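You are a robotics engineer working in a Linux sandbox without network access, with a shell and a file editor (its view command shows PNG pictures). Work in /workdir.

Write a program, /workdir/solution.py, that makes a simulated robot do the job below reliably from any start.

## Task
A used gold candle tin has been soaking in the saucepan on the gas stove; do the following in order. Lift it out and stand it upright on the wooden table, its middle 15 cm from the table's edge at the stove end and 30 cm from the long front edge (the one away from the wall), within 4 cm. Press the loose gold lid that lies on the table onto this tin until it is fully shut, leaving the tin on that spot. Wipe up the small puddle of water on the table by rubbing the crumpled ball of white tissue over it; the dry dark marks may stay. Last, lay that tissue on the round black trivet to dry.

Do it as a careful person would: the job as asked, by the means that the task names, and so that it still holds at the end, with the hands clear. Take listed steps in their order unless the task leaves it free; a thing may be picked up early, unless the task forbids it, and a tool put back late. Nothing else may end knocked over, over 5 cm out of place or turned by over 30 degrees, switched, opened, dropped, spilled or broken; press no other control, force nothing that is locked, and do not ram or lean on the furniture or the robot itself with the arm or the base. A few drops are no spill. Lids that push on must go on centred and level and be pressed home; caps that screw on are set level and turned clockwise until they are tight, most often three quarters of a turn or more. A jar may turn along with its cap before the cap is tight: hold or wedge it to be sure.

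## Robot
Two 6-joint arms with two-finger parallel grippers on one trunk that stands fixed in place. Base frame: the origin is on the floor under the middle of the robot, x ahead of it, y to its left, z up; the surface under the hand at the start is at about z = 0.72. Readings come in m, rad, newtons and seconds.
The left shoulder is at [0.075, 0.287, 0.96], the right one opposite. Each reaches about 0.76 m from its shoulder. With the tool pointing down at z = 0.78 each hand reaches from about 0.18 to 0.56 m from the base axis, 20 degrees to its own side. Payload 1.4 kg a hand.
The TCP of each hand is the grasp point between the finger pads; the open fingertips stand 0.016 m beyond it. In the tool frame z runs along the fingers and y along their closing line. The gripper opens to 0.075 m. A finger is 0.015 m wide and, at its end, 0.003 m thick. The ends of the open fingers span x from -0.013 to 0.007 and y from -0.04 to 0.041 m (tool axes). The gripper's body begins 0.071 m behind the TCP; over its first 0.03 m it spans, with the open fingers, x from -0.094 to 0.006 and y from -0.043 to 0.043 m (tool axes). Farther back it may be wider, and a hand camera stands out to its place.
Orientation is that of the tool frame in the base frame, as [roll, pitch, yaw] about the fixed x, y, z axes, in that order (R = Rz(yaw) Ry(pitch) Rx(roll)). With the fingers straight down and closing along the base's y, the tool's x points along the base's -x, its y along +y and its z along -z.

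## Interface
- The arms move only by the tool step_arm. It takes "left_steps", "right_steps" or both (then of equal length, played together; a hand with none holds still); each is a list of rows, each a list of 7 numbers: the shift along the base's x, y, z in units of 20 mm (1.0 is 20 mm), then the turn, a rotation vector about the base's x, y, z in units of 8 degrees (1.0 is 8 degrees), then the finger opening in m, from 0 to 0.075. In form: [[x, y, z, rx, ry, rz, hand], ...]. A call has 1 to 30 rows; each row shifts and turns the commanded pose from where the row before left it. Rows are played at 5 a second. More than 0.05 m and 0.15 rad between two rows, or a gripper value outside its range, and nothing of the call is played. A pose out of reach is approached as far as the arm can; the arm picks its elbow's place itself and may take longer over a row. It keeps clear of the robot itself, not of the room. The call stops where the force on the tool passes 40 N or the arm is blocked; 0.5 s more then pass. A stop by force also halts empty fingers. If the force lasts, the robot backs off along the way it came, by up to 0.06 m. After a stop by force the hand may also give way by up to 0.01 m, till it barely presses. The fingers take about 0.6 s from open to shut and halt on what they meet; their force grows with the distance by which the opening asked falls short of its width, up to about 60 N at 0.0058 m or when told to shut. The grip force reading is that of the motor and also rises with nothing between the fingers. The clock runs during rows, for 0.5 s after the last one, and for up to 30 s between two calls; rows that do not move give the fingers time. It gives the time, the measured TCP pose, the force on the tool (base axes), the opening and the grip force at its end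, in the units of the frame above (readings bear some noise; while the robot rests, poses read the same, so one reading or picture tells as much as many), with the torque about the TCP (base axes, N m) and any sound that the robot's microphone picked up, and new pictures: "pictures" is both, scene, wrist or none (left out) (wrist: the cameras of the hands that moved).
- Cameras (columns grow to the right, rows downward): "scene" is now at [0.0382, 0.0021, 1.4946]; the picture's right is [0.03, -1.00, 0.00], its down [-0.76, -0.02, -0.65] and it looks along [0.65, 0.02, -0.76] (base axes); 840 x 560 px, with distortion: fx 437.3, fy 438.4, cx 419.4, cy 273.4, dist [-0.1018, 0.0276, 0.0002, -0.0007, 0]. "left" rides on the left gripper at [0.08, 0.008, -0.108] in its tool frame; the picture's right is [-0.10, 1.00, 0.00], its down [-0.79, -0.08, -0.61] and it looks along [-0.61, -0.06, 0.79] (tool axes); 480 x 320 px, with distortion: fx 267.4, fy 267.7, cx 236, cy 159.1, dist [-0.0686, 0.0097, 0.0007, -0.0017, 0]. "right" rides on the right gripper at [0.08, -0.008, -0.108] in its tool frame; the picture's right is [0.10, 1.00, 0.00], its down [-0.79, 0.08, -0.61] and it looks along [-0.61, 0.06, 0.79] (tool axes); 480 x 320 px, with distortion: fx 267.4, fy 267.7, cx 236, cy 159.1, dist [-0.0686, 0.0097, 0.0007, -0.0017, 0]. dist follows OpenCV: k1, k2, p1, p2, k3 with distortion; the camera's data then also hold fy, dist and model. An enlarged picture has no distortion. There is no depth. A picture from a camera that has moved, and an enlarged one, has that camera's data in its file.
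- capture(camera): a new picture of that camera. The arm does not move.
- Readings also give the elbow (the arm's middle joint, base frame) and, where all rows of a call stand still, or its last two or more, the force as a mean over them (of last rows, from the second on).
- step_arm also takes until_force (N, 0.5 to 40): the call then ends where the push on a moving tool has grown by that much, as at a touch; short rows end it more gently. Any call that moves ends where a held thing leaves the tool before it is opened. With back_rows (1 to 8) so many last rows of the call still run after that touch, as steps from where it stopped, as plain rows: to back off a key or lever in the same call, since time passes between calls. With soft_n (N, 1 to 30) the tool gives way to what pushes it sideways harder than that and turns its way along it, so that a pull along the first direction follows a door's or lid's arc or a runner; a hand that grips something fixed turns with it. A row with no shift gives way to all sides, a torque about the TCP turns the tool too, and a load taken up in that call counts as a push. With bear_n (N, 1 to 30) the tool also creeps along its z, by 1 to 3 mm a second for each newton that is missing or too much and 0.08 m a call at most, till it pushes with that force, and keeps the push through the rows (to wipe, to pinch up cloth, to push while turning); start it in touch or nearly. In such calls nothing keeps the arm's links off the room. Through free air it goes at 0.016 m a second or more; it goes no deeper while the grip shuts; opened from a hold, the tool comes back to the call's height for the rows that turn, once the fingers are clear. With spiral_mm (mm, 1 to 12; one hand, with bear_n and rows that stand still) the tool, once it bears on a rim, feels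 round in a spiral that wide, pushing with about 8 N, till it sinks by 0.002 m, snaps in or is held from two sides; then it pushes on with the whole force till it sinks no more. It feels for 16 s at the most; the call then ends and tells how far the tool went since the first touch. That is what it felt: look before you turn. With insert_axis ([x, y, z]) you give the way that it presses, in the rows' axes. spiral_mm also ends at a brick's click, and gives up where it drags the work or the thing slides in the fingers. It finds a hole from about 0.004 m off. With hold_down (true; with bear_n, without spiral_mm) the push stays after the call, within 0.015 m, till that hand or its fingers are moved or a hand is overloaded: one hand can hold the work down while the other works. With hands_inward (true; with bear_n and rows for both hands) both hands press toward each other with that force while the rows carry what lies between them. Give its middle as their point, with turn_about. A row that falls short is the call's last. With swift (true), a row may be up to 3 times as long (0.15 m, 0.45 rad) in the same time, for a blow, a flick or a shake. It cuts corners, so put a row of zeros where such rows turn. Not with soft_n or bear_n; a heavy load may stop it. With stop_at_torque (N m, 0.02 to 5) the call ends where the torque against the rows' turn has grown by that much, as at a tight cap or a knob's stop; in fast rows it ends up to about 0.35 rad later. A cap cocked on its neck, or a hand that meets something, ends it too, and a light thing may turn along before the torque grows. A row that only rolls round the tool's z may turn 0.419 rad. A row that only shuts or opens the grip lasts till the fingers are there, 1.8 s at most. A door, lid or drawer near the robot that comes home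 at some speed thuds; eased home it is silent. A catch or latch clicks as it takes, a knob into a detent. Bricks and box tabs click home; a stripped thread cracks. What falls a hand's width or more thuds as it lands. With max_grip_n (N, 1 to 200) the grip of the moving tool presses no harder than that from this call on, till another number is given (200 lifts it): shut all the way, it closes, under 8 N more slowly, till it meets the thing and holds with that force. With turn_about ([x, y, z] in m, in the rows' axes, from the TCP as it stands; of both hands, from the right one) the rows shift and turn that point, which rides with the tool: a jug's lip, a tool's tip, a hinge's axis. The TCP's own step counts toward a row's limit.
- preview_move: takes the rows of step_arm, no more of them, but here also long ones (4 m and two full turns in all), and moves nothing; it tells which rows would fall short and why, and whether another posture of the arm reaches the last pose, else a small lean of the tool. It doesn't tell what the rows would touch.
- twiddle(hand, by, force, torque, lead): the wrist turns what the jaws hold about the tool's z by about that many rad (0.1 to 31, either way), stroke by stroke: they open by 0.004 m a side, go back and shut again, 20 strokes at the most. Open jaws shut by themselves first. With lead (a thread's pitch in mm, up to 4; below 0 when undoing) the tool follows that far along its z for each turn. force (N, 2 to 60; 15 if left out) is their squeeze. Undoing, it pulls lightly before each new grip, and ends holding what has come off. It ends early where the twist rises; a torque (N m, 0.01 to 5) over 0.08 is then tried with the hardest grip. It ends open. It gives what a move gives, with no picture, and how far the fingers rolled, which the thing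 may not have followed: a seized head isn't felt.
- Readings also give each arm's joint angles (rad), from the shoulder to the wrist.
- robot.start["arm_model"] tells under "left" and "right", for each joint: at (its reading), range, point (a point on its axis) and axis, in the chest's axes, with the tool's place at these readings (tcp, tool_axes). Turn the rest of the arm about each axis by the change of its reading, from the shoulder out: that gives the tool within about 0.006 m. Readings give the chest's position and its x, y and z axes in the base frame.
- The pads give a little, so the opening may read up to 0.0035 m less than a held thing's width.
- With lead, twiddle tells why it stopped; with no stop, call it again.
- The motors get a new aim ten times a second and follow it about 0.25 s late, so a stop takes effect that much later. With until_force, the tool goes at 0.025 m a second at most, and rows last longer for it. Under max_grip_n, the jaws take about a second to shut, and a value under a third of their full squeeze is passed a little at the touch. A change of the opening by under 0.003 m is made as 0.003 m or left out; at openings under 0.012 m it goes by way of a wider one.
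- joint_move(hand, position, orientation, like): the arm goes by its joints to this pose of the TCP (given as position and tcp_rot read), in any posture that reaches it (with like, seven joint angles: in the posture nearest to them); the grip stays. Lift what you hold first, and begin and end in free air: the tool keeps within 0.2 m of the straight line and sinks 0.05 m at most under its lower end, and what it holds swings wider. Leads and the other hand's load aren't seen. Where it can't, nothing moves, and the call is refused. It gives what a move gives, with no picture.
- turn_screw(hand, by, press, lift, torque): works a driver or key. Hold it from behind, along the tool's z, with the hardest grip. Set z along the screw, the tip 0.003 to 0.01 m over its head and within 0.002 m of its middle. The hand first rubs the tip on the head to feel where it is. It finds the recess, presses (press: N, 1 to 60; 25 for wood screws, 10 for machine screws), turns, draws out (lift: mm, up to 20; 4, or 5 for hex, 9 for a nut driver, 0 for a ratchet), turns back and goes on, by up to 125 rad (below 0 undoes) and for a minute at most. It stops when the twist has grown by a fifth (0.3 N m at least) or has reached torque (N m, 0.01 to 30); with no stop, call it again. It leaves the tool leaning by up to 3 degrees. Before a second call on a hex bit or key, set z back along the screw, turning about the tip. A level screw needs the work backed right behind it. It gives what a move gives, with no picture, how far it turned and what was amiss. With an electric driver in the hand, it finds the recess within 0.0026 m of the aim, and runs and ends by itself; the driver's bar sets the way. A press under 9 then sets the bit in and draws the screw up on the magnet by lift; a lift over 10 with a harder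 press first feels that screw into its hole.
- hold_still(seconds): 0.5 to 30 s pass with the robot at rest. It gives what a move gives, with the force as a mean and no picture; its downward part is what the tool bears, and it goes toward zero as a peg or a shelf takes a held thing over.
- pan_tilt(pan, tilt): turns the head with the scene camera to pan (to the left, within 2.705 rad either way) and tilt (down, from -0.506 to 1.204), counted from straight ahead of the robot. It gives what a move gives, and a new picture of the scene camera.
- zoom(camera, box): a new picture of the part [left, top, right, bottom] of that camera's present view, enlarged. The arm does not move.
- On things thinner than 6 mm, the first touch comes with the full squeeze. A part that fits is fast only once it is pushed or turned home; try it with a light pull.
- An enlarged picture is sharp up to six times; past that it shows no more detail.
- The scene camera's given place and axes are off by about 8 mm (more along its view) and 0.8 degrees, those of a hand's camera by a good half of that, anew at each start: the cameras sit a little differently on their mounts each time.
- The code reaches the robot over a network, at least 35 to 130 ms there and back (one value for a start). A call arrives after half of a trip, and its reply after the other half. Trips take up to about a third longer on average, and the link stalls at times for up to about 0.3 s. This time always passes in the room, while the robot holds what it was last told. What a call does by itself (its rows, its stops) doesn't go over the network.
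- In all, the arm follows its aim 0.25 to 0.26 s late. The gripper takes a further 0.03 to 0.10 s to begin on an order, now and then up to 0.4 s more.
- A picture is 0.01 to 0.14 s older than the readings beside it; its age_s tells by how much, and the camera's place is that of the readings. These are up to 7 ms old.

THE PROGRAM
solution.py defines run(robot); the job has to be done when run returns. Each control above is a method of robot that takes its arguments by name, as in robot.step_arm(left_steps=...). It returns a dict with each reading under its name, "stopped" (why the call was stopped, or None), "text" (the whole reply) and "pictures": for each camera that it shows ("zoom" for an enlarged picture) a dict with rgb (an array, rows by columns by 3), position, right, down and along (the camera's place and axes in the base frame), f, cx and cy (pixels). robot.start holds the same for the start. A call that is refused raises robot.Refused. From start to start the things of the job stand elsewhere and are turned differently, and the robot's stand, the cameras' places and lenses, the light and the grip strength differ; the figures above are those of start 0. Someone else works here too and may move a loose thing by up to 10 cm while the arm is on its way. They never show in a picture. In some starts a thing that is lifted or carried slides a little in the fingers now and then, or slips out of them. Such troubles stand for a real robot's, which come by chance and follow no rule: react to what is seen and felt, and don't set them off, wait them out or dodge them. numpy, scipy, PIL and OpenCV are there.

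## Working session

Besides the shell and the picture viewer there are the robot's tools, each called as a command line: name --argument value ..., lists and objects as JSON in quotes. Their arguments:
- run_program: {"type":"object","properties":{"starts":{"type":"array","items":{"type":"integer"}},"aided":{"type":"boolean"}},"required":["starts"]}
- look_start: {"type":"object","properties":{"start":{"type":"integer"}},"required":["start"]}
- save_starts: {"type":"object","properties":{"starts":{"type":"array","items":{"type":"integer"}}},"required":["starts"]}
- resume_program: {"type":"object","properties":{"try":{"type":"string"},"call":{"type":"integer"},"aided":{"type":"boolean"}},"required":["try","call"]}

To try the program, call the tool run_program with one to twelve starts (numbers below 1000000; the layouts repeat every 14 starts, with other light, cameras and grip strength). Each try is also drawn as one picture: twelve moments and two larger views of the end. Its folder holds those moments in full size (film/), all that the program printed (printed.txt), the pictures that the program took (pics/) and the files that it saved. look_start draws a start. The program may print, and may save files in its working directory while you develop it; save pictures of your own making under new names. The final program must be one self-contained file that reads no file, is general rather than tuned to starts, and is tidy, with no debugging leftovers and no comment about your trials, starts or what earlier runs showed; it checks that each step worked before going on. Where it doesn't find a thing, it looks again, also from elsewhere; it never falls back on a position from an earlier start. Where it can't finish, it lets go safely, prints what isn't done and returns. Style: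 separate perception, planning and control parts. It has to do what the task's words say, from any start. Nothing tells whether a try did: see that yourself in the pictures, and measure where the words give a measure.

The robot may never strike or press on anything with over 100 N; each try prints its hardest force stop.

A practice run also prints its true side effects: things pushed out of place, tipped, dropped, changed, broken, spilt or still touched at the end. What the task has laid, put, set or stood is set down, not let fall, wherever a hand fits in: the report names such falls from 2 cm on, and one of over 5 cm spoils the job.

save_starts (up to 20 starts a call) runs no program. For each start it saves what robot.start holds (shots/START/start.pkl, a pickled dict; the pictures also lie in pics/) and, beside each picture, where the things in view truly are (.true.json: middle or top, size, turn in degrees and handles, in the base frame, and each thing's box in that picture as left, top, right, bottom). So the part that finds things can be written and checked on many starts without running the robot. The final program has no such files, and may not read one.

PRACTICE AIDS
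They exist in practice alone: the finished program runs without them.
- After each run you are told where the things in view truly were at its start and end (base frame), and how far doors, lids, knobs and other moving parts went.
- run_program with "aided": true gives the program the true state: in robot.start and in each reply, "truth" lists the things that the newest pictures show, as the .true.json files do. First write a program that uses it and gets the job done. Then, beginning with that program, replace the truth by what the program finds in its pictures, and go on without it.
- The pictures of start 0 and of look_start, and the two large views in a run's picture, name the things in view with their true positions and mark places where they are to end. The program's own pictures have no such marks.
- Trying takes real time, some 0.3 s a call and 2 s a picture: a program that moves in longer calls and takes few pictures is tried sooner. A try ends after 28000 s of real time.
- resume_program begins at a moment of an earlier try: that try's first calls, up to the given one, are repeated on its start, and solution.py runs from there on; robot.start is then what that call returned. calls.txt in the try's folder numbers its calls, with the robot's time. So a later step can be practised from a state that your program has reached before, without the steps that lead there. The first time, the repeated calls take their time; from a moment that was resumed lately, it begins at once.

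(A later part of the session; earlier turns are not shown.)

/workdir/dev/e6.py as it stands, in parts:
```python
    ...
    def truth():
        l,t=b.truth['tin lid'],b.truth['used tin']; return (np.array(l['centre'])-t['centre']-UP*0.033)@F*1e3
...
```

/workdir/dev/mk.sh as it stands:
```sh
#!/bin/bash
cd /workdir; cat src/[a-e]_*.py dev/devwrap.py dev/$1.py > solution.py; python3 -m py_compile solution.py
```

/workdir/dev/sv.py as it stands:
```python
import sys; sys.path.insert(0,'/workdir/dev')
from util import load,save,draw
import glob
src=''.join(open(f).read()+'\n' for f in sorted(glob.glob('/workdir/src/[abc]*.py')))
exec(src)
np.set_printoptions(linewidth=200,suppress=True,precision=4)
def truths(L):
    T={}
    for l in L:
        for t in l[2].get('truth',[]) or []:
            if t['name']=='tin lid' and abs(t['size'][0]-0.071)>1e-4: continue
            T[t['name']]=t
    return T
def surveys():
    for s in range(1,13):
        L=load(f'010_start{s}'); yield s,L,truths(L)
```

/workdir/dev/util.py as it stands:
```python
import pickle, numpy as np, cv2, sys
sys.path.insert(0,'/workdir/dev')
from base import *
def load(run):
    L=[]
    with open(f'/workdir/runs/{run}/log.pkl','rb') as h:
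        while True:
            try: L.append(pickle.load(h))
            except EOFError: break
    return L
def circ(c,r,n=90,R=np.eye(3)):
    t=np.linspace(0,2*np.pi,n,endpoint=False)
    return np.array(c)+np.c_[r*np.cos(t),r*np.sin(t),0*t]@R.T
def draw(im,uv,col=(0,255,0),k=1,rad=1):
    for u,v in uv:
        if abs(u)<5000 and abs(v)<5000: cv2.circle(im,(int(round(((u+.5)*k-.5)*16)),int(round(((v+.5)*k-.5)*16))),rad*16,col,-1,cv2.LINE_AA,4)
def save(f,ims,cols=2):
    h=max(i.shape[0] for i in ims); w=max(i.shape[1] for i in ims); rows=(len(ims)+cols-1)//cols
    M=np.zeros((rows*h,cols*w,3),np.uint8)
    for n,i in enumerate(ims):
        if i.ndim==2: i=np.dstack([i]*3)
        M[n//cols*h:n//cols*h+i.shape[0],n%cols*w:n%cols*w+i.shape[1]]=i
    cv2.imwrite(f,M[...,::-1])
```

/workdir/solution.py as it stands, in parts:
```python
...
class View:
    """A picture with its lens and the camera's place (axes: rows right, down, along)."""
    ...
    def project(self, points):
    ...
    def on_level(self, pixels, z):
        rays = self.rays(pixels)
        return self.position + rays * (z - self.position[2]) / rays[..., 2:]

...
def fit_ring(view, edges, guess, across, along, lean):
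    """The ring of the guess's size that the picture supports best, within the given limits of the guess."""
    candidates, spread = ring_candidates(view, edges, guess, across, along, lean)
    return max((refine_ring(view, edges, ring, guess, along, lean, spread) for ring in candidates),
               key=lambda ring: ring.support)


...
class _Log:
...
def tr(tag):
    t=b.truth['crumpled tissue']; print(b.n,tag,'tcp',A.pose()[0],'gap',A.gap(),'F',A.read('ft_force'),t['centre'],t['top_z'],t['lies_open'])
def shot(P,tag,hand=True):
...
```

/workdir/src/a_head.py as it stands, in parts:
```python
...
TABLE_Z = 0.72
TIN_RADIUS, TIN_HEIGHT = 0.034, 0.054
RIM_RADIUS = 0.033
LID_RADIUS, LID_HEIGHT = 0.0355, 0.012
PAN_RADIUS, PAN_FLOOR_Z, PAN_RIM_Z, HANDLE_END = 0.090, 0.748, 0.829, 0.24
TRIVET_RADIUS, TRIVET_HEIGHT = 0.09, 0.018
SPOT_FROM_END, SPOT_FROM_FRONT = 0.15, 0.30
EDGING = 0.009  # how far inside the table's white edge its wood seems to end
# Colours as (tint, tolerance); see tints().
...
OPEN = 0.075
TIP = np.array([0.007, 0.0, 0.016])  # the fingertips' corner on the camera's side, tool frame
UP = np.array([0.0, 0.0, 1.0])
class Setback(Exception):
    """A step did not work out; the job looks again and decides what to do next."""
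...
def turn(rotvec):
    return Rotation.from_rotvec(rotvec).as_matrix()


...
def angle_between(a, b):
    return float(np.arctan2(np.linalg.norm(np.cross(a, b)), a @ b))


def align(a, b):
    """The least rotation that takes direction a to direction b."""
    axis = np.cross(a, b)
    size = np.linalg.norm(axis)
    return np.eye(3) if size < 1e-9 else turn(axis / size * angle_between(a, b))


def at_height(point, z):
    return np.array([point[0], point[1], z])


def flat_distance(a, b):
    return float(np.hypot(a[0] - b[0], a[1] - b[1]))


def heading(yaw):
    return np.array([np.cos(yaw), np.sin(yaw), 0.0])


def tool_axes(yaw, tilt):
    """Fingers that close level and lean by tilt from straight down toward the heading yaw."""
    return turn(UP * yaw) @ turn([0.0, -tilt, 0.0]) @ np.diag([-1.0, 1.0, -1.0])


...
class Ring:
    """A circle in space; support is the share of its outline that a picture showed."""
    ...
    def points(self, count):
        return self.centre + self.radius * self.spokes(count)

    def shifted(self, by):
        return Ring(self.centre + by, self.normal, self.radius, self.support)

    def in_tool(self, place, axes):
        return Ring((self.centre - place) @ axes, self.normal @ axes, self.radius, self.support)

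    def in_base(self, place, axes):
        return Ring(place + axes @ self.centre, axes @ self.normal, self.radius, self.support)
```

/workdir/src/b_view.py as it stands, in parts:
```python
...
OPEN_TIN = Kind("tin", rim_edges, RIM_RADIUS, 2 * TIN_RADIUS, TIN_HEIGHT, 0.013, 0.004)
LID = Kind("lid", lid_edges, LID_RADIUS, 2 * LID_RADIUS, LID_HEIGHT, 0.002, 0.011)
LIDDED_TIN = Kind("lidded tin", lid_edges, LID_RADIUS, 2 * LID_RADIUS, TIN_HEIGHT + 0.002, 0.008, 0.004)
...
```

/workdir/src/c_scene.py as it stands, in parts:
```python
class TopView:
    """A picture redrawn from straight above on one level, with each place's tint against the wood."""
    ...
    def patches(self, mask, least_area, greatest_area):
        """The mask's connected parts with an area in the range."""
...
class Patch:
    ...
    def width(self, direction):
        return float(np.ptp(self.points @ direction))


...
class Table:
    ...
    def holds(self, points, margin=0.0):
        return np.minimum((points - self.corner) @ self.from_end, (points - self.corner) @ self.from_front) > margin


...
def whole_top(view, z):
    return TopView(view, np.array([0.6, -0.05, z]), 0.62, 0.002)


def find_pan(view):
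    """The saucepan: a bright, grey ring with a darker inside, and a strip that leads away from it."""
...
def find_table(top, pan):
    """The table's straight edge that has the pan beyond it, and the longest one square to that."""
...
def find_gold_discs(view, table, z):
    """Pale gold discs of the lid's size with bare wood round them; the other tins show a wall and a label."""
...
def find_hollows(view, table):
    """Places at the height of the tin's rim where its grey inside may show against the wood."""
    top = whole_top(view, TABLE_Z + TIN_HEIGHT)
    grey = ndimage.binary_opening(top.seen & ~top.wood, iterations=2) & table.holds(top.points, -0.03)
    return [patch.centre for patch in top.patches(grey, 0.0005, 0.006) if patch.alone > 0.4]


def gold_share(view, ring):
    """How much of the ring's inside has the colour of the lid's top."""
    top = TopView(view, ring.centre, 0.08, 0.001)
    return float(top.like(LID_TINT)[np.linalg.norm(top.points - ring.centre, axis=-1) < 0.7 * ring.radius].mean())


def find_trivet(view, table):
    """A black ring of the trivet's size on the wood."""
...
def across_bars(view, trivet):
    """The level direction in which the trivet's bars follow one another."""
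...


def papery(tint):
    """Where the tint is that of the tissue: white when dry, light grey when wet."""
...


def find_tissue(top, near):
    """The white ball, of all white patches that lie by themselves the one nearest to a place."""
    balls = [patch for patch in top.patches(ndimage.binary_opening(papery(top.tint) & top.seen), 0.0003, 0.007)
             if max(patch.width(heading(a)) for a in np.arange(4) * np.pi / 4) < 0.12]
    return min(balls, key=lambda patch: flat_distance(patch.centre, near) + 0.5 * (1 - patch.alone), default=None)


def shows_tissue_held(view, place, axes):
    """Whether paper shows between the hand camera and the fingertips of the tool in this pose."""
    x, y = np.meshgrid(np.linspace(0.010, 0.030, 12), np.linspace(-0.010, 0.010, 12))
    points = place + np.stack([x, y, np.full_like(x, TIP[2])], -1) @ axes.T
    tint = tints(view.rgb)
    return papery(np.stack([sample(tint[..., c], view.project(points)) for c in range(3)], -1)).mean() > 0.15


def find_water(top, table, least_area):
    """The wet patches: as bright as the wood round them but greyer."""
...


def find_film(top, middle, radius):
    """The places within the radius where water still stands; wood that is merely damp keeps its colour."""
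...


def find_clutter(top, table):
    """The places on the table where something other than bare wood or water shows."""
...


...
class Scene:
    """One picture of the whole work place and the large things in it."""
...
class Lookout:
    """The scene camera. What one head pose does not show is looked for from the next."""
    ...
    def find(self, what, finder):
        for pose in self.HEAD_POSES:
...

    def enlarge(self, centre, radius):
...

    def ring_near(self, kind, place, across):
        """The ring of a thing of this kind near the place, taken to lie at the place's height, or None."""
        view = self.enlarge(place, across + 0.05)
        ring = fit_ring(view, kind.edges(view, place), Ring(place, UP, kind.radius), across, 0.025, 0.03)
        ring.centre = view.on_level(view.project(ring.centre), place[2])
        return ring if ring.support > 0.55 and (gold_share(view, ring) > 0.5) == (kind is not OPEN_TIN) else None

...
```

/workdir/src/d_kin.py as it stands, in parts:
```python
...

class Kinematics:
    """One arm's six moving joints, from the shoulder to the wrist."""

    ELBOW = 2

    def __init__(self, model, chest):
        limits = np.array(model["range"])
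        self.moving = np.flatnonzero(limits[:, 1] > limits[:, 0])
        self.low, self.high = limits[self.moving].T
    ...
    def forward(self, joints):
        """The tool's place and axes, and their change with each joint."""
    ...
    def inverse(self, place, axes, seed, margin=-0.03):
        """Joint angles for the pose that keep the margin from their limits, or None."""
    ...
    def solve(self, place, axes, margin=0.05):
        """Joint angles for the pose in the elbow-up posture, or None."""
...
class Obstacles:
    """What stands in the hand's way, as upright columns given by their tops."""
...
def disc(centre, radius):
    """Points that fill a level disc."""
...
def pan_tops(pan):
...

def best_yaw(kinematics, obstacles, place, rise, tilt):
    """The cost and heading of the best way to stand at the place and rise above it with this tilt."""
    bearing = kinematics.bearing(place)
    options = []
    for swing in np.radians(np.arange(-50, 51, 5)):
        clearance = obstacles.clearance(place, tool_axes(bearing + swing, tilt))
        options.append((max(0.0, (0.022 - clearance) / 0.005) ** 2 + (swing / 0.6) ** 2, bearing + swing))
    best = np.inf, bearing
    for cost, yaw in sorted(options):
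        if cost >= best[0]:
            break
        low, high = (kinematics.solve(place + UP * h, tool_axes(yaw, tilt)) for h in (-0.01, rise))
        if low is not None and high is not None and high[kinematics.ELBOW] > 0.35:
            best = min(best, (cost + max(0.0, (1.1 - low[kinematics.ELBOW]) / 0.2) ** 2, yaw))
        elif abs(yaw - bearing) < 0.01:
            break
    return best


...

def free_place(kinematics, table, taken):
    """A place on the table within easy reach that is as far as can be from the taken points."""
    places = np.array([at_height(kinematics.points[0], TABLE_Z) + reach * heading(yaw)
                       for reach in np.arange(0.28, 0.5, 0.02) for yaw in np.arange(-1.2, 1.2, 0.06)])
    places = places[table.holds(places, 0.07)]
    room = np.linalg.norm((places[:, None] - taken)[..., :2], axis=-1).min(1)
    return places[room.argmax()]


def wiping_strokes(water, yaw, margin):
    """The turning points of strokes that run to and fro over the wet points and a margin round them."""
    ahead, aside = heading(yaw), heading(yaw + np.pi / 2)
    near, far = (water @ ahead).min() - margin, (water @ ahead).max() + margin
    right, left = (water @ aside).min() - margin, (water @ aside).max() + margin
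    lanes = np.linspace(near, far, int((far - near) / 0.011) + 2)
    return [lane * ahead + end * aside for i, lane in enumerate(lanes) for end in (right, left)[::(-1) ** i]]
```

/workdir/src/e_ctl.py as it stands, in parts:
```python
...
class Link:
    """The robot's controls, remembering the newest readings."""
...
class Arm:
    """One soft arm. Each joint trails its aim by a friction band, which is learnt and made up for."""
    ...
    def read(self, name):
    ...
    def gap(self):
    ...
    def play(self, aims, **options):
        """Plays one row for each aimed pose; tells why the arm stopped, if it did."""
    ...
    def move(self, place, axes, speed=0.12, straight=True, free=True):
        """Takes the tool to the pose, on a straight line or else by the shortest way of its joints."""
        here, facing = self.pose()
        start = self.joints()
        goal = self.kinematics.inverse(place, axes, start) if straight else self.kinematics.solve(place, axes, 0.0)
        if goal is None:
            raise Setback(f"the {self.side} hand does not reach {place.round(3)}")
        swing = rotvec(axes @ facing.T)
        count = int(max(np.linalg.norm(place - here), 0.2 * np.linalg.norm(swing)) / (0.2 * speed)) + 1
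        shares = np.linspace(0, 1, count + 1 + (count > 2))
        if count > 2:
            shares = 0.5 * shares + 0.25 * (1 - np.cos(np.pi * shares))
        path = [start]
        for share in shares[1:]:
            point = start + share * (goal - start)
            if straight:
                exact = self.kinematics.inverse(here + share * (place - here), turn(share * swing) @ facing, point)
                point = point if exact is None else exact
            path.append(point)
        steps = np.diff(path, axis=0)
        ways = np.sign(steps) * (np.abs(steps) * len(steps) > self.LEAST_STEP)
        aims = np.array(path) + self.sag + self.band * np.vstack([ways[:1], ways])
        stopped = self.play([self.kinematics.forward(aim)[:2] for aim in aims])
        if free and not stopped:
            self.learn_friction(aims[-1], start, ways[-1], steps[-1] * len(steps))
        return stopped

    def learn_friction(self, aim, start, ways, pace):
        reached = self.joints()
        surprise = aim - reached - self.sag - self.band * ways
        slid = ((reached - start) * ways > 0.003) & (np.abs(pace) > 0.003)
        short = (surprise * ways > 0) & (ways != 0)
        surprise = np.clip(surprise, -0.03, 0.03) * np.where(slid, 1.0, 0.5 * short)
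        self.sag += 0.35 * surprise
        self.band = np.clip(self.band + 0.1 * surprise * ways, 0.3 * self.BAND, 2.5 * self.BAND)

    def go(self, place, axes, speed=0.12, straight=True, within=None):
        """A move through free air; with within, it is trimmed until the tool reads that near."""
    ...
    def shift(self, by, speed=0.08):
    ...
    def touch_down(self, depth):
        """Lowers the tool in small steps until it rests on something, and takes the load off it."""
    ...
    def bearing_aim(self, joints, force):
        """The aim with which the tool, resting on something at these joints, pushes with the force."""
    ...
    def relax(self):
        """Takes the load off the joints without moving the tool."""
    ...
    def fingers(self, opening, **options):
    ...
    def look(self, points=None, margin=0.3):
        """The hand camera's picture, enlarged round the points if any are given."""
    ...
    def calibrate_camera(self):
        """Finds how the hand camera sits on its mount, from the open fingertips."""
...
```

```bash
cd /workdir && python3 - <<'E'
p='src/c_scene.py'; s=open(p).read()
a=s.index('def find_tissue'); b=s.index('def shows_tissue_held')
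s=s[:a]+'''def find_tissue(top, table, near):
    """The white ball, of all white patches that lie by themselves the one nearest to a place."""
    white = ndimage.binary_opening(papery(top.tint) & top.seen) & table.holds(top.points, -0.01)
    balls = [patch for patch in top.patches(white, 0.0003, 0.007) if flat_distance(patch.centre, near) < 0.42
             and max(patch.width(heading(a)) for a in np.arange(4) * np.pi / 4) < 0.12]
    return min(balls, key=lambda patch: flat_distance(patch.centre, near) + 0.5 * (1 - patch.alone), default=None)


'''+s[b:]
a=s.index('    def ring_near')
s=s[:a]+'''    def first_ring(self, guesses):
        """The kind and ring of the first (kind, place, doubt) that an enlarged picture bears out, or None."""
        for kind, place, doubt in guesses:
            view = self.enlarge(place, doubt + 0.05)
            ring = fit_ring(view, kind.edges(view, place), Ring(place, UP, kind.radius), doubt, 0.025, 0.08)
            ring.centre = view.on_level(view.project(ring.centre), place[2])
            if ring.support > 0.55 and (gold_share(view, ring) < 0.5) == (kind is OPEN_TIN):
                return kind, ring
        return None

    def tin(self, last_seen, may_be_lidded):
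        """The tin's kind and ring, in the pan or on the table."""
        def guesses():
            view, table = self.scene.view, self.scene.table
            if last_seen is not None and table.holds(last_seen):
                for kind in (LIDDED_TIN, OPEN_TIN) if may_be_lidded else (OPEN_TIN,):
                    yield kind, at_height(last_seen, TABLE_Z + kind.height), 0.04
            yield OPEN_TIN, at_height(self.scene.pan.rim.centre, PAN_FLOOR_Z + TIN_HEIGHT), 0.055
            for place in sorted(find_hollows(view, table), key=lambda p: flat_distance(p, table.spot))[:5]:
                yield OPEN_TIN, place, 0.04
            for place in find_gold_discs(view, table, TABLE_Z + LIDDED_TIN.height) if may_be_lidded else ():
                yield LIDDED_TIN, place, 0.02
        return self.find("the tin", lambda: self.first_ring(guesses()))

    def lid(self):
        def guesses():
            places = find_gold_discs(self.scene.view, self.scene.table, TABLE_Z + LID_HEIGHT)
            return [(LID, place, 0.02) for place in places]
        return self.find("the lid", lambda: self.first_ring(guesses()))[1]

    def tissue(self, near):
        def finder():
            table = self.scene.table
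            rough = find_tissue(whole_top(self.scene.view, TISSUE_Z), table, near)
            return rough and find_tissue(TopView(self.enlarge(rough.centre, 0.09), rough.centre, 0.09, 0.001),
                                         table, rough.centre)
        return self.find("the tissue", finder)

    def puddle(self):
        return self.find("the puddle", lambda: max(find_water(self.scene.top, self.scene.table, 0.0003),
                                                   key=lambda patch: patch.area, default=None))

    def trivet(self):
        """The trivet's ring and the direction across its bars."""
        ring = self.find("the trivet", lambda: self.scene.trivet)
        return ring, across_bars(self.enlarge(ring.centre, TRIVET_RADIUS), ring)

    def film(self, middle, radius):
        """What water still stands within the radius of the place."""
        return find_film(TopView(self.enlarge(middle, radius), middle, radius, 0.0005), middle, radius)
'''
open(p,'w').write(s)

p='src/a_head.py'; s=open(p).read()
s=s.replace("TRIVET_RADIUS, TRIVET_HEIGHT = 0.09, 0.018\n","TRIVET_RADIUS, TRIVET_HEIGHT = 0.09, 0.018\nTISSUE_Z = TABLE_Z + 0.01\n")
open(p,'w').write(s)

p='src/d_kin.py'; s=open(p).read()
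a=s.index('def best_yaw'); b=s.index('def free_place')
s=s[:a]+'''def obstacles_in(scene, others, without=None):
    """The pan, the trivet, the clutter and the other rings; the clutter round one place is left out."""
    clutter = find_clutter(scene.top, scene.table)
    rings = list(others) + ([scene.trivet] if scene.trivet else [])
    if without is not None:
        clutter = clutter[np.linalg.norm((clutter - without)[:, :2], axis=1) > 0.055]
    return Obstacles([clutter + UP * 0.015, pan_tops(scene.pan)] + [disc(ring.centre, ring.radius) for ring in rings])


def best_yaw(kinematics, obstacles, place, top, tilt):
    """The cost and heading of the best way to come to the place with this tilt, and to rise to the height top."""
    bearing = kinematics.bearing(place)
    options = []
    for swing in np.radians(np.arange(-50, 51, 5)):
        axes = tool_axes(bearing + swing, tilt)
        clearance = min(obstacles.clearance(place - back * axes[:, 2], axes) for back in (0.0, STANDOFF / 2, STANDOFF))
        options.append((max(0.0, (0.022 - clearance) / 0.005) ** 2 + (swing / 0.6) ** 2, bearing + swing))
    best = np.inf, bearing
    for cost, yaw in sorted(options):
        if cost >= best[0]:
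            break
        low, high = (kinematics.solve(at_height(place, z), tool_axes(yaw, tilt)) for z in (place[2] - 0.01, top))
        if low is not None and high is not None and high[kinematics.ELBOW] > 0.35:
            best = min(best, (cost + max(0.0, (1.1 - low[kinematics.ELBOW]) / 0.2) ** 2, yaw))
        elif abs(yaw - bearing) < 0.01:
            break
    return best


def plan_postures(kinematics, obstacles, places, top, least_tilt=20):
    """One tilt and a heading for each place: clear of things, and short of the arm's full stretch."""
    best = np.inf, None, None
    for tilt in np.radians(np.arange(least_tilt, 53, 2)):
        if (tilt / 0.5) ** 2 < best[0]:
            costs, yaws = zip(*(best_yaw(kinematics, obstacles, place, top, tilt) for place in places))
            if sum(costs) + (tilt / 0.5) ** 2 < best[0]:
                best = sum(costs) + (tilt / 0.5) ** 2, tilt, yaws
    if best[1] is None:
        raise Setback(f"the hand does not reach {places[0].round(2)}")
    return best[1:]


def grip_pose(kind, ring, yaw, tilt):
    """The tool's place and axes with the pads on both sides of the thing."""
    axes = align(UP, ring.normal) @ tool_axes(yaw, tilt)
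    return ring.centre - kind.sink * ring.normal - kind.lead * axes[:, 2], axes


def carrying_pose(held, centre, normal, yaw):
    """The tool's place and axes that bring the held ring (tool frame) to this centre and normal."""
    axes = tool_axes(yaw, angle_between(held.normal, -UP))
    axes = align(axes @ held.normal, normal) @ axes
    return centre - axes @ held.centre, axes


'''+s[b:]
a=s.index('def free_place'); b=s.index('def wiping_strokes')
s=s[:a]+'''def free_places(kinematics, scene, obstacles):
    """Places on the table within easy reach, a hand's width apart, those with the most room first."""
    places = np.array([at_height(kinematics.points[0], TABLE_Z) + reach * heading(yaw)
                       for reach in np.arange(0.34, 0.63, 0.02) for yaw in np.arange(-1.2, 1.2, 0.05)])
    places = places[scene.table.holds(places, 0.09)]
    room = np.linalg.norm((places[:, None] - obstacles.tops)[..., :2], axis=-1).min(1)
    chosen = []
    for place in places[np.argsort(-room)]:
        if all(flat_distance(place, other) > 0.06 for other in chosen):
            chosen.append(place)
    return chosen


'''+s[b:]
s=s.replace('''class Kinematics:''','''STANDOFF = 0.085  # from how far back along its fingers a hand takes its first look at a thing


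class Kinematics:''')
open(p,'w').write(s)

p='src/e_ctl.py'; s=open(p).read()
a=s.index("        steps = np.diff(path, axis=0)"); b=s.index("    def learn_friction")
s=s[:a]+'''        return self.follow(path, free)

    def trace(self, corners, axes, speed):
        """Takes the tool through the places at an even speed without a halt."""
        corners = np.vstack([self.pose()[0], corners])
        lengths = np.r_[0, np.cumsum(np.linalg.norm(np.diff(corners, axis=0), axis=1))]
        stops = np.linspace(0, lengths[-1], int(lengths[-1] / (0.2 * speed)) + 2)[1:]
        path = [self.joints()]
        for place in np.stack([np.interp(stops, lengths, column) for column in corners.T], -1):
            path.append(self.kinematics.inverse(place, axes, path[-1]))
            if path[-1] is None:
                raise Setback(f"the {self.side} hand does not reach {place.round(3)}")
        return self.follow(path, False)

    def follow(self, path, free):
        """Plays the joint angles, each joint led by its friction; a move in free air teaches that friction."""
        steps = np.diff(path, axis=0)
        ways = np.sign(steps) * (np.abs(steps) * len(steps) > self.LEAST_STEP)
        aims = np.array(path) + self.sag + self.band * np.vstack([ways[:1], ways])
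        stopped = self.play([self.kinematics.forward(aim)[:2] for aim in aims])
        if free and not stopped:
            self.learn_friction(aims[-1], path[0], ways[-1], steps[-1] * len(steps))
        return stopped

'''+s[b:]
open(p,'w').write(s)
E
cat > src/f_job.py <<'E'


class Hand(Arm):
    """An arm's skills. Its offset leads from the scene camera's places to the arm's own readings."""

    def __init__(self, link, side, rest, safe_z):
        super().__init__(link, side)
        self.rest, self.safe_z = rest, safe_z
        self.offset = np.zeros(3)
        self.origin = None

    def rise(self):
        place, axes = self.pose()
        if place[2] < self.safe_z - 0.01:
            self.go(at_height(place, self.safe_z), axes, 0.1)

    def travel(self, place, axes, speed=0.2):
        """Up, across and down."""
        self.rise()
        self.go(at_height(place, max(place[2], self.safe_z)), axes, speed, straight=False)
        if place[2] < self.safe_z:
            self.go(place, axes)

    def park(self):
        if np.linalg.norm(self.pose()[0] - self.rest[0]) > 0.03:
            self.travel(*self.rest)

    def check_camera(self, scene, obstacles):
        """Shows the open fingertips to the hand camera in front of bare wood."""
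        for background in [] if self.calibrated else free_places(self.kinematics, scene, obstacles)[:3]:
            yaw = self.kinematics.bearing(background)
            place, axes = background - 0.1 * heading(yaw) + 0.1 * UP, tool_axes(yaw, np.radians(20))
            if self.kinematics.solve(at_height(place, self.safe_z), axes) is not None \
                    and obstacles.clearance(place, axes) > 0.025:
                self.travel(place, axes)
                if self.calibrate_camera():
                    return

    def sight(self, kind, ring, doubt, lean, least, view=None):
        """The ring as the hand camera sees it near the expected one."""
        view = view or self.look(Ring(ring.centre, ring.normal, ring.radius + doubt).points(12), 0.12)
        found = fit_ring(view, kind.edges(view, ring.centre), ring, doubt, doubt, lean)
        if found.support < least:
            raise Setback(f"the {kind.name} is not where the {self.side} hand expects it")
        return found

    def sight_held(self, kind, held, doubt=0.006, view=None):
        """The held thing's ring in the tool frame, after whatever it has slid."""
        if abs(self.gap() - kind.width + 0.0015) > 0.004:
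            raise Setback(f"the {kind.name} is not between the fingers")
        pose = self.pose()
        return self.sight(kind, held.in_base(*pose), doubt, 0.08, 0.3, view).in_tool(*pose)

    def approach(self, kind, seen, yaw, tilt, lean=0.08):
        """Goes to look at a thing that the scene camera saw, and gives its ring."""
        ring, axes = seen.shifted(self.offset), tool_axes(yaw, tilt)
        self.travel(ring.centre - STANDOFF * axes[:, 2], axes)
        ring = self.sight(kind, ring, 0.035, lean, 0.5)
        self.offset = ring.centre - seen.centre
        return ring

    def grip(self, kind, ring, yaw, tilt):
        """Looks and moves in turn until the fingers are round the thing, grips it and gives its ring as it stood."""
        for height in (0.04, 0.025, 0.025, 0.025, 0.025):
            place, axes = grip_pose(kind, ring, yaw, tilt)
            self.go(place + ring.normal * (height - (place - ring.centre) @ ring.normal), axes, 0.06)
            ring = self.sight(kind, ring, 0.008, 0.03, 0.45)
            sideways = (ring.centre - self.pose()[0]) @ axes[:, 1]
            if height < 0.03 and abs(sideways) < 0.3 * (OPEN - kind.width):
                break
        place, axes = grip_pose(kind, ring, yaw, tilt)
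        self.go(place, axes, 0.05, within=0.004)
        if np.linalg.norm(self.pose()[0] - place) > 0.006:
            raise Setback(f"the fingers do not get round the {kind.name}")
        self.fingers(0.0, max_grip_n=25)
        if abs(self.gap() - kind.width + 0.0015) > 0.004:
            raise Setback(f"the fingers missed the {kind.name}")
        self.origin = self.pose()
        return ring

    def set_down(self, place, axes):
        """Lowers the load until it stands, which is due with the tool at this pose, and lets go."""
        if flat_distance(self.pose()[0], place) > 0.02:
            self.travel(place + UP * 0.022, axes, 0.12)
        else:
            self.go(place + UP * min(0.022, self.pose()[0][2] - place[2]), axes, 0.08)
        self.touch_down(0.045)
        self.release()

    def release(self):
        self.fingers(OPEN)
        self.origin = None
        self.shift(UP * 0.045, 0.05)

    def clear(self):
        """Puts what the hand still holds back where it was taken, and parks the hand."""
        if self.origin is not None and self.gap() > self.empty_gap:
            origin, self.origin = self.origin, None
            self.set_down(*origin)
        self.origin = None
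        if self.opening < OPEN:
            self.fingers(OPEN)
        self.park()

    empty_gap = 0.0005


# ----------------------------------------------------------------------------------------------
# The job
# ----------------------------------------------------------------------------------------------

class Job:
    """Looks at the work place, does the first step that is not done yet, and looks again."""

    TRIES = 5
    LID_NUDGES = 0.001 * np.array([(0.5, 0.5), (0.5, 0.5), (-1, 0.5), (0.5, -1), (2, 0.5), (0.5, 2),
                                   (-1, -1), (2, 2), (-1, 2), (2, -1)])

    def __init__(self, robot):
        self.link = Link(robot)
        self.lookout = Lookout(self.link)
        self.left = Hand(self.link, "left", (np.array([0.26, 0.48, 0.99]), tool_axes(0.35, 0.17)), PAN_RIM_Z + 0.08)
        self.right = Hand(self.link, "right", (np.array([0.24, -0.52, 0.99]), tool_axes(-0.52, 0.17)), TABLE_Z + 0.125)
        self.tin_place = self.tissue_place = None
        self.lid_taken = self.shut = self.wiped = False

    def next_step(self):
        kind, tin = self.lookout.tin(self.tin_place, self.lid_taken)
        self.tin_place = tin.centre
        self.shut &= kind is LIDDED_TIN
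        spot = self.lookout.scene.table.spot
        note("tin", kind.name, tin.centre, round(tin.support, 2), "spot", spot, "off", round(flat_distance(tin.centre, spot), 4))
        if flat_distance(tin.centre, spot) > (0.028 if self.lid_taken else 0.018) and (self.shut or kind is OPEN_TIN):
            return self.stand_tin, (kind, tin)
        if not self.shut:
            return self.shut_tin, (kind, tin)
        return None, ()

    def stand_tin(self, kind, seen):
        hand, scene = self.left, self.lookout.scene
        goal = at_height(scene.table.spot, TABLE_Z + kind.height)
        obstacles = obstacles_in(scene, [], seen.centre)
        tilt, (yaw, goal_yaw) = plan_postures(hand.kinematics, obstacles,
                                              [place - 0.01 * UP for place in (seen.centre, goal)], hand.safe_z)
        note("plan", np.degrees([tilt, yaw, goal_yaw]))
        hand.check_camera(scene, obstacles_in(scene, [seen]))
        ring = hand.grip(kind, hand.approach(kind, seen, yaw, tilt), yaw, tilt)
        held = ring.in_tool(*hand.pose())
        hand.rise()
        held = hand.sight_held(kind, held)
        self.tin_place = goal
        goal, upright = goal + hand.offset, turn(UP * (goal_yaw - yaw)) @ ring.normal
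        place, axes = carrying_pose(held, goal, upright, goal_yaw)
        hand.travel(place + UP * 0.035, axes, 0.12)
        hand.origin = place, axes
        hand.set_down(*carrying_pose(hand.sight_held(kind, held), goal, upright, goal_yaw))

    def shut_tin(self, kind, tin):
        hand = self.right
        seen = self.lookout.lid() if kind is OPEN_TIN else tin
        scene = self.lookout.scene
        obstacles = obstacles_in(scene, [tin] if kind is OPEN_TIN else [], seen.centre)
        tilt, (yaw, tin_yaw) = plan_postures(hand.kinematics, obstacles,
                                             [seen.centre + 0.007 * UP, tin.centre + 0.03 * UP], hand.safe_z)
        note("plan", np.degrees([tilt, yaw, tin_yaw]), seen.centre)
        hand.check_camera(scene, obstacles_in(scene, [tin, seen]))
        lid = hand.approach(LID, seen, yaw, tilt, 0.08 if kind is OPEN_TIN else 0.3)
        if kind is OPEN_TIN or angle_between(lid.normal, UP) > np.radians(7):
            lid = hand.grip(LID, lid, yaw, tilt)
            self.lid_taken = True
            held = lid.in_tool(*hand.pose())
            hand.shift(UP * 0.03, 0.05)
            rim = Ring(at_height(tin.centre, TABLE_Z + TIN_HEIGHT) + hand.offset, UP, RIM_RADIUS)
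            lid = self.seat_lid(hand.sight_held(LID, held), rim, tin_yaw)
        self.press_lid(lid)

    def seat_lid(self, held, rim, yaw):
        """Lowers the held lid over the rim; where it lands on the rim instead, it is aimed anew."""
        hand = self.right
        frame = turn(UP * yaw)

        def pose_over(height, nudge):
            centre = rim.centre + rim.normal * (LID_HEIGHT + height) + frame[:, :2] @ nudge
            return carrying_pose(held, centre, rim.normal, yaw)

        hand.travel(*pose_over(0.05, np.zeros(2)), 0.12)
        doubt = 0.025
        for nudge in self.LID_NUDGES:
            for height, lean, least in ((0.042, 0.05, 0.4), (0.022, 0.003, 0.25)):
                hand.go(*pose_over(height, nudge), 0.05)
                around = Ring(rim.centre, UP, RIM_RADIUS + doubt / 2)
                view = hand.look(np.r_[around.points(12), held.in_base(*hand.pose()).points(12)], 0.12)
                held = hand.sight_held(LID, held, 0.004, view)
                rim = hand.sight(OPEN_TIN, rim, doubt, lean, least, view)
                doubt = 0.003
                note("  seat", height, "rim", rim.centre, np.degrees(rim.normal[:2]).round(1), round(rim.support, 2), "held", held.centre, np.degrees(held.normal[:2]).round(1), round(held.support, 2))
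            for _ in range(5):
                place, axes = pose_over(0.005, nudge)
                hand.go(place, axes, 0.04)
                miss = hand.pose()[0] - place
                if np.linalg.norm(np.cross(miss, rim.normal)) < 0.0008 and miss[2] < 0.003:
                    break
            probe(hand, held, rim, frame, "hover")
            stopped = hand.move(*pose_over(-0.008, nudge), 0.02, free=False)
            lid = hand.sight_held(LID, held).in_base(*hand.pose())
            probe(hand, lid.in_tool(*hand.pose()), rim, frame, "down")
            if not stopped and (lid.centre - rim.centre) @ rim.normal < LID_HEIGHT - 0.0045:
                hand.offset = rim.centre - at_height(self.tin_place, TABLE_Z + TIN_HEIGHT)
                hand.relax()
                hand.release()
                lid = hand.sight(LID, lid, 0.01, 0.15, 0.45)
                note("released", (lid.centre - rim.centre) @ frame, np.degrees(angle_between(lid.normal, rim.normal)), lid.support)
                if angle_between(lid.normal, rim.normal) > np.radians(6):
                    raise Setback("the lid sits askew")
                return lid
            hand.shift(UP * 0.015, 0.03)
            doubt = 0.012
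        raise Setback("the lid does not go over the rim")

    def press_lid(self, lid):
        """Presses the middle of the lid with the shut fingers, harder and harder until it snaps home."""
        hand = self.right
        hand.empty_gap = hand.fingers(0.0, max_grip_n=20) + 0.0005
        axes = tool_axes(hand.kinematics.bearing(lid.centre), np.radians(12))
        hand.go(lid.centre + 0.016 * UP - TIP[2] * axes[:, 2], axes, 0.06, within=0.003)
        hand.touch_down(0.03)
        joints = hand.joints()
        for force in (8, 14, 20, 26, 32):
            if "snap" in self.link.sounds or hand.play([hand.bearing_aim(joints, -force * UP)] * 3):
                break
            note("press", force, hand.pose()[0], hand.read("ft_force"), hand.gap())
        hand.relax()
        hand.shift(UP * 0.04, 0.05)
        self.shut = True

    def run(self):
        tries = {}
        while True:
            step = None
            try:
                self.left.clear()
                self.right.clear()
                step, arguments = self.next_step()
                if step is None:
                    return
                tries[step] = tries.get(step, 0) + 1
                if tries[step] > self.TRIES:
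                    return
                step(*arguments)
            except Setback as setback:
                note("Setback:", setback)
                if step is None:
                    tries[None] = tries.get(None, 0) + 1
                    if tries[None] > self.TRIES:
                        return
E
cat > dev/j1.py <<'E'

def note(*a):
    print(_b.n,'t=%.0f'%_job.link.readings['time'],*a)
def probe(hand,held,rim,F,tag):
    l=held.in_base(*hand.pose()); est=(l.centre-l.normal*LID_HEIGHT-rim.centre)@(align(UP,rim.normal)@F)*1e3
    if 'used tin' in _b.truth:
        if tag=='hover': hand.look(np.r_[rim.points(12),l.points(12)],0.15)
        a,t=_b.truth['tin lid'],_b.truth['used tin']
        note('   ',tag,'est',est.round(1),'true',((np.array(a['centre'])-t['centre']-UP*0.033)@F*1e3).round(1),'tilt',a['tilt'],'lean',np.degrees(angle_between(l.normal,rim.normal)).round(1),'sup',round(held.support,2))
    else: note('   ',tag,'est',est.round(1))
_s=Hand.sight
def _sight(self,kind,ring,doubt,lean,least,view=None):
    f=_s(self,kind,ring,doubt,lean,0,view)
    if view is None or f.support<least: note('  sight',kind.name,f.centre,np.degrees(f.normal[:2]).round(1),'sup',round(f.support,2),'moved',((f.centre-ring.centre)*1e3).round(1),'tool',(f.in_tool(*self.pose()).centre*1e3).round(1))
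    if f.support<least: raise Setback(f"the {kind.name} is not where the {self.side} hand expects it")
    return f
Hand.sight=_sight
_c=Arm.calibrate_camera
def _cal(self):
    o=self.camera_place; r=_c(self); note('calib',self.side,r,((self.camera_place-o)*1e3).round(1)); return r
Arm.calibrate_camera=_cal
def run(robot):
    global _b,_job
    _b=_Log(robot); _job=Job(_b); _job.run(); note('end',_job.shut,_job.wiped,_job.link.sounds)
E
sed -i 's/\[a-e\]_/[a-f]_/' dev/mk.sh; dev/mk.sh j1
cd dev; cat > t_plan.py <<'E'
import sys,time; sys.path.insert(0,'/workdir/dev')
from util import load,save
exec(open('/workdir/solution.py').read())
for s in range(1,13):
    L=load(f'010_start{s}'); st=L[0][2]; v=View(L[3][2]['pictures']['scene']); top=whole_top(v,TABLE_Z); pan=find_pan(v); tb=find_table(top,pan)
    sc=Scene(v,top,tb,pan,find_trivet(v,tb)); t0=time.time()
    KL,KR=[Kinematics(st['arm_model'][k],np.array(st['chest position'])) for k in('left','right')]
    tin=at_height(pan.rim.centre,.802); goal=at_height(tb.spot,.774); lid=find_gold_discs(v,tb,.732)[0]; ti=find_tissue(whole_top(v,TISSUE_Z),tb,tb.spot)
    a=plan_postures(KL,obstacles_in(sc,[],tin),[tin-.01*UP,goal-.01*UP],.909)
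    R=Ring(goal,UP,.034)
    b=plan_postures(KR,obstacles_in(sc,[R],lid),[lid+.007*UP,goal+.03*UP],.845)
    P=ti.centre+.026*heading(KR.bearing(ti.centre))+.007*UP
    c=plan_postures(KR,obstacles_in(sc,[R],ti.centre),[P],.845)
    d=lambda p:(np.degrees(p[0]).round(),np.degrees(p[1]).round())
    print(s,d(a),d(b),d(c),ti.centre,round(ti.area*1e4),'free',np.round(free_places(KL,sc,obstacles_in(sc,[]))[:2],2)[:,:2].tolist(),np.round(free_places(KR,sc,obstacles_in(sc,[R]))[:2],2)[:,:2].tolist(),len(find_hollows(v,tb)),round(time.time()-t0,1))
E
python3 t_plan.py
```

```text
1 (np.float64(26.0), array([ -5., -41.])) (np.float64(48.0), array([58., 30.])) (np.float64(48.0), array([16.])) [ 0.684  -0.1214  0.73  ] 37 free [[0.4, -0.12], [0.37, -0.19]] [[0.39, -0.23], [0.45, -0.22]] 7 8.5
2 (np.float64(26.0), array([ -9., -45.])) (np.float64(46.0), array([53., 30.])) (np.float64(46.0), array([10.])) [ 0.6483 -0.1422  0.73  ] 37 free [[0.36, -0.12], [0.35, -0.2]] [[0.63, -0.54], [0.39, -0.22]] 8 10.3
3 (np.float64(34.0), array([-15., -45.])) (np.float64(44.0), array([53., 28.])) (np.float64(48.0), array([11.])) [ 0.6924 -0.182   0.73  ] 37 free [[0.39, -0.16], [0.37, -0.24]] [[0.4, -0.28], [0.39, -0.22]] 6 10.5
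4 (np.float64(28.0), array([-13., -47.])) (np.float64(36.0), array([55., 21.])) (np.float64(46.0), array([12.])) [ 0.6719 -0.1742  0.73  ] 39 free [[0.42, -0.2], [0.39, -0.16]] [[0.4, -0.32], [0.46, -0.3]] 5 8.3
5 (np.float64(26.0), array([-12., -45.])) (np.float64(44.0), array([56., 28.])) (np.float64(46.0), array([13.])) [ 0.6609 -0.1559  0.73  ] 38 free [[0.37, -0.14], [0.35, -0.2]] [[0.39, -0.23], [0.63, -0.54]] 6 8.9
6 (np.float64(26.0), array([-13., -47.])) (np.float64(26.0), array([30., 22.])) (np.float64(46.0), array([12.])) [ 0.6547 -0.1696  0.73  ] 38 free [[0.4, -0.17], [0.36, -0.12]] [[0.4, -0.27], [0.46, -0.26]] 8 7.2
7 (np.float64(26.0), array([ -9., -46.])) (np.float64(34.0), array([51., 23.])) (np.float64(46.0), array([13.])) [ 0.6643 -0.1582  0.73  ] 41 free [[0.4, -0.17], [0.36, -0.12]] [[0.4, -0.27], [0.46, -0.26]] 6 7.9
8 (np.float64(26.0), array([-11., -47.])) (np.float64(42.0), array([52., 29.])) (np.float64(44.0), array([14.])) [ 0.6488 -0.156   0.73  ] 37 free [[0.36, -0.12], [0.34, -0.19]] [[0.62, -0.57], [0.39, -0.23]] 8 8.1
9 (np.float64(26.0), array([ -9., -44.])) (np.float64(46.0), array([57., 29.])) (np.float64(48.0), array([14.])) [ 0.6682 -0.1465  0.73  ] 37 free [[0.4, -0.12], [0.37, -0.19]] [[0.63, -0.54], [0.4, -0.25]] 7 10.2
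10 (np.float64(26.0), array([-11., -44.])) (np.float64(36.0), array([51., 23.])) (np.float64(48.0), array([13.])) [ 0.6743 -0.1535  0.73  ] 38 free [[0.41, -0.14], [0.38, -0.2]] [[0.4, -0.27], [0.42, -0.34]] 6 8.8
11 (np.float64(26.0), array([-12., -46.])) (np.float64(46.0), array([57., 28.])) (np.float64(44.0), array([13.])) [ 0.6503 -0.1587  0.73  ] 37 free [[0.37, -0.14], [0.35, -0.2]] [[0.62, -0.57], [0.39, -0.23]] 9 8.4
12 (np.float64(26.0), array([ -6., -41.])) (np.float64(46.0), array([59., 30.])) (np.float64(48.0), array([16.])) [ 0.6735 -0.1205  0.73  ] 36 free [[0.38, -0.11], [0.36, -0.17]] [[0.38, -0.2], [0.45, -0.2]] 8 8.9
```

```bash
cd /workdir/dev; cat > t2.py <<'E'
import sys,time; sys.path.insert(0,'/workdir/dev')
from util import load,save
exec(open('/workdir/solution.py').read())
for s in (5,2):
    L=load(f'010_start{s}'); st=L[0][2]; v=View(L[3][2]['pictures']['scene']); top=whole_top(v,TABLE_Z); pan=find_pan(v); tb=find_table(top,pan)
    sc=Scene(v,top,tb,pan,find_trivet(v,tb))
    KR=Kinematics(st['arm_model']['right'],np.array(st['chest position']))
    goal=at_height(tb.spot,.774); lid=find_gold_discs(v,tb,.732)[0]; P=lid+.007*UP
    print(s,lid,pan.rim.centre+pan.handle*.24,np.degrees(KR.bearing(lid)),[t for t in L[3][2]['truth'] if t['name']=='saucepan'])
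    cl=find_clutter(top,tb); cl=cl[np.linalg.norm((cl-lid)[:,:2],axis=1)>.055]+UP*.015
    for name,ob in (('pan',Obstacles([pan_tops(pan)])),('tin',Obstacles([disc(goal,.034)])),('clutter',Obstacles([cl]))):
        print(name)
        for t in (26,32,38,46):
            row=[]
            for sw in range(-20,51,10):
                ax=tool_axes(KR.bearing(lid)+np.radians(sw),np.radians(t))
                row.append('/'.join('%2.0f'%(1e3*ob.clearance(P-b*ax[:,2],ax)) for b in(0,.085)))
            q=KR.solve(P-.01*UP,tool_axes(KR.bearing(lid)+.4,np.radians(t))); q2=KR.solve(at_height(P,.845),tool_axes(KR.bearing(lid)+.4,np.radians(t)))
            print(t,row,None if q is None else q[2].round(2),None if q2 is None else q2[2].round(2))
E
python3 t2.py; python3 - <<'E'
from sv import *
L=load('005_start0'); p=L[33][2]['pictures']['scene']['rgb']; L2=load('010_start5')
save('a.png',[cv2.resize(p[170:370,200:500],(900,600),interpolation=cv2.INTER_CUBIC)],1)
E
```

```text
5 [ 0.58  -0.042  0.732] [0.5147 0.0307 0.829 ] 26.392939286153464 [{'name': 'saucepan', 'centre': [0.431, 0.176, 0.785], 'size': [0.336, 0.189, 0.087], 'yaw': -57.0, 'tilt': 0, 'foot_top_z': [0.742, 0.829], 'handles': [[0.485, 0.094, 0.815]]}]
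pan
26 ['11/26', '12/32', '16/43', '20/44', '20/47', '14/51', ' 5/57', ' 7/64'] 0.74 0.4
32 [' 9/21', '11/33', '16/41', '20/44', '18/48', '13/55', '13/64', '16/74'] 1.02 0.87
38 [' 8/21', '10/35', '17/39', '20/44', '20/52', '17/61', '18/72', '22/83'] 1.21 1.11
46 [' 3/24', ' 7/30', '16/36', '22/47', '22/58', '23/71', '25/83', '25/84'] 1.41 1.35
tin
26 ['17/70', '17/78', '17/79', '17/71', '18/65', '31/61', '44/58', '38/59'] 0.74 0.4
32 [' 5/62', ' 4/70', ' 4/71', ' 4/63', ' 6/57', '27/53', '37/52', '32/54'] 1.02 0.87
38 [' 2/53', ' 1/58', ' 1/58', ' 2/54', ' 5/48', '26/45', '30/45', '26/50'] 1.21 1.11
46 [' 3/40', ' 2/37', ' 2/36', ' 2/40', ' 6/35', '25/34', '21/37', '18/43'] 1.41 1.35
clutter
26 ['39/91', '38/96', '38/102', '38/97', '33/92', '31/88', '30/85', '32/84'] 0.74 0.4
32 ['39/92', '38/98', '39/102', '39/95', '34/89', '31/85', '30/81', '32/78'] 1.02 0.87
38 ['40/92', '39/100', '40/101', '40/93', '35/86', '32/80', '31/76', '33/73'] 1.21 1.11
46 ['25/84', '25/84', '25/84', '25/84', '25/82', '25/75', '25/69', '25/65'] 1.41 1.35
2 [ 0.572 -0.03   0.732] [0.508  0.0382 0.829 ] 27.7825139220621 [{'name': 'saucepan', 'centre': [0.431, 0.176, 0.785], 'size': [0.336, 0.189, 0.087], 'yaw': -57.0, 'tilt': 0, 'foot_top_z': [0.742, 0.829], 'handles': [[0.485, 0.094, 0.815]]}]
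pan
26 [' 6/23', ' 8/30', '13/38', '14/40', '16/43', ' 9/48', ' 2/54', ' 3/62'] 0.77 0.47
32 [' 6/18', ' 8/31', '13/37', '15/41', '14/46', ' 9/53', '10/62', '13/71'] 1.04 0.89
38 [' 5/20', ' 7/32', '14/36', '16/41', '16/49', '13/59', '15/70', '19/81'] 1.23 1.13
46 [' 2/22', ' 4/27', '13/34', '18/44', '18/56', '20/69', '24/81', '25/84'] 1.42 1.37
tin
26 ['17/68', '17/76', '17/73', '17/65', '19/60', '35/55', '39/54', '34/55'] 0.77 0.47
32 [' 4/60', ' 4/69', ' 4/65', ' 4/57', '11/52', '30/49', '32/49', '28/51'] 1.04 0.89
38 [' 2/51', ' 1/59', ' 2/57', ' 3/48', ' 9/43', '29/41', '25/42', '23/47'] 1.23 1.13
46 [' 2/39', ' 1/39', ' 0/40', ' 2/36', '10/31', '24/30', '16/34', '15/42'] 1.42 1.37
clutter
26 ['39/92', '38/98', '39/100', '39/94', '34/90', '32/86', '32/83', '34/82'] 0.77 0.47
32 ['39/94', '38/100', '41/99', '40/92', '35/86', '33/82', '32/78', '35/76'] 1.04 0.89
38 ['40/94', '39/101', '41/98', '41/90', '36/83', '34/78', '33/73', '35/71'] 1.23 1.13
46 ['25/84', '25/84', '25/84', '25/84', '25/79', '25/72', '25/67', '25/63'] 1.42 1.37
```

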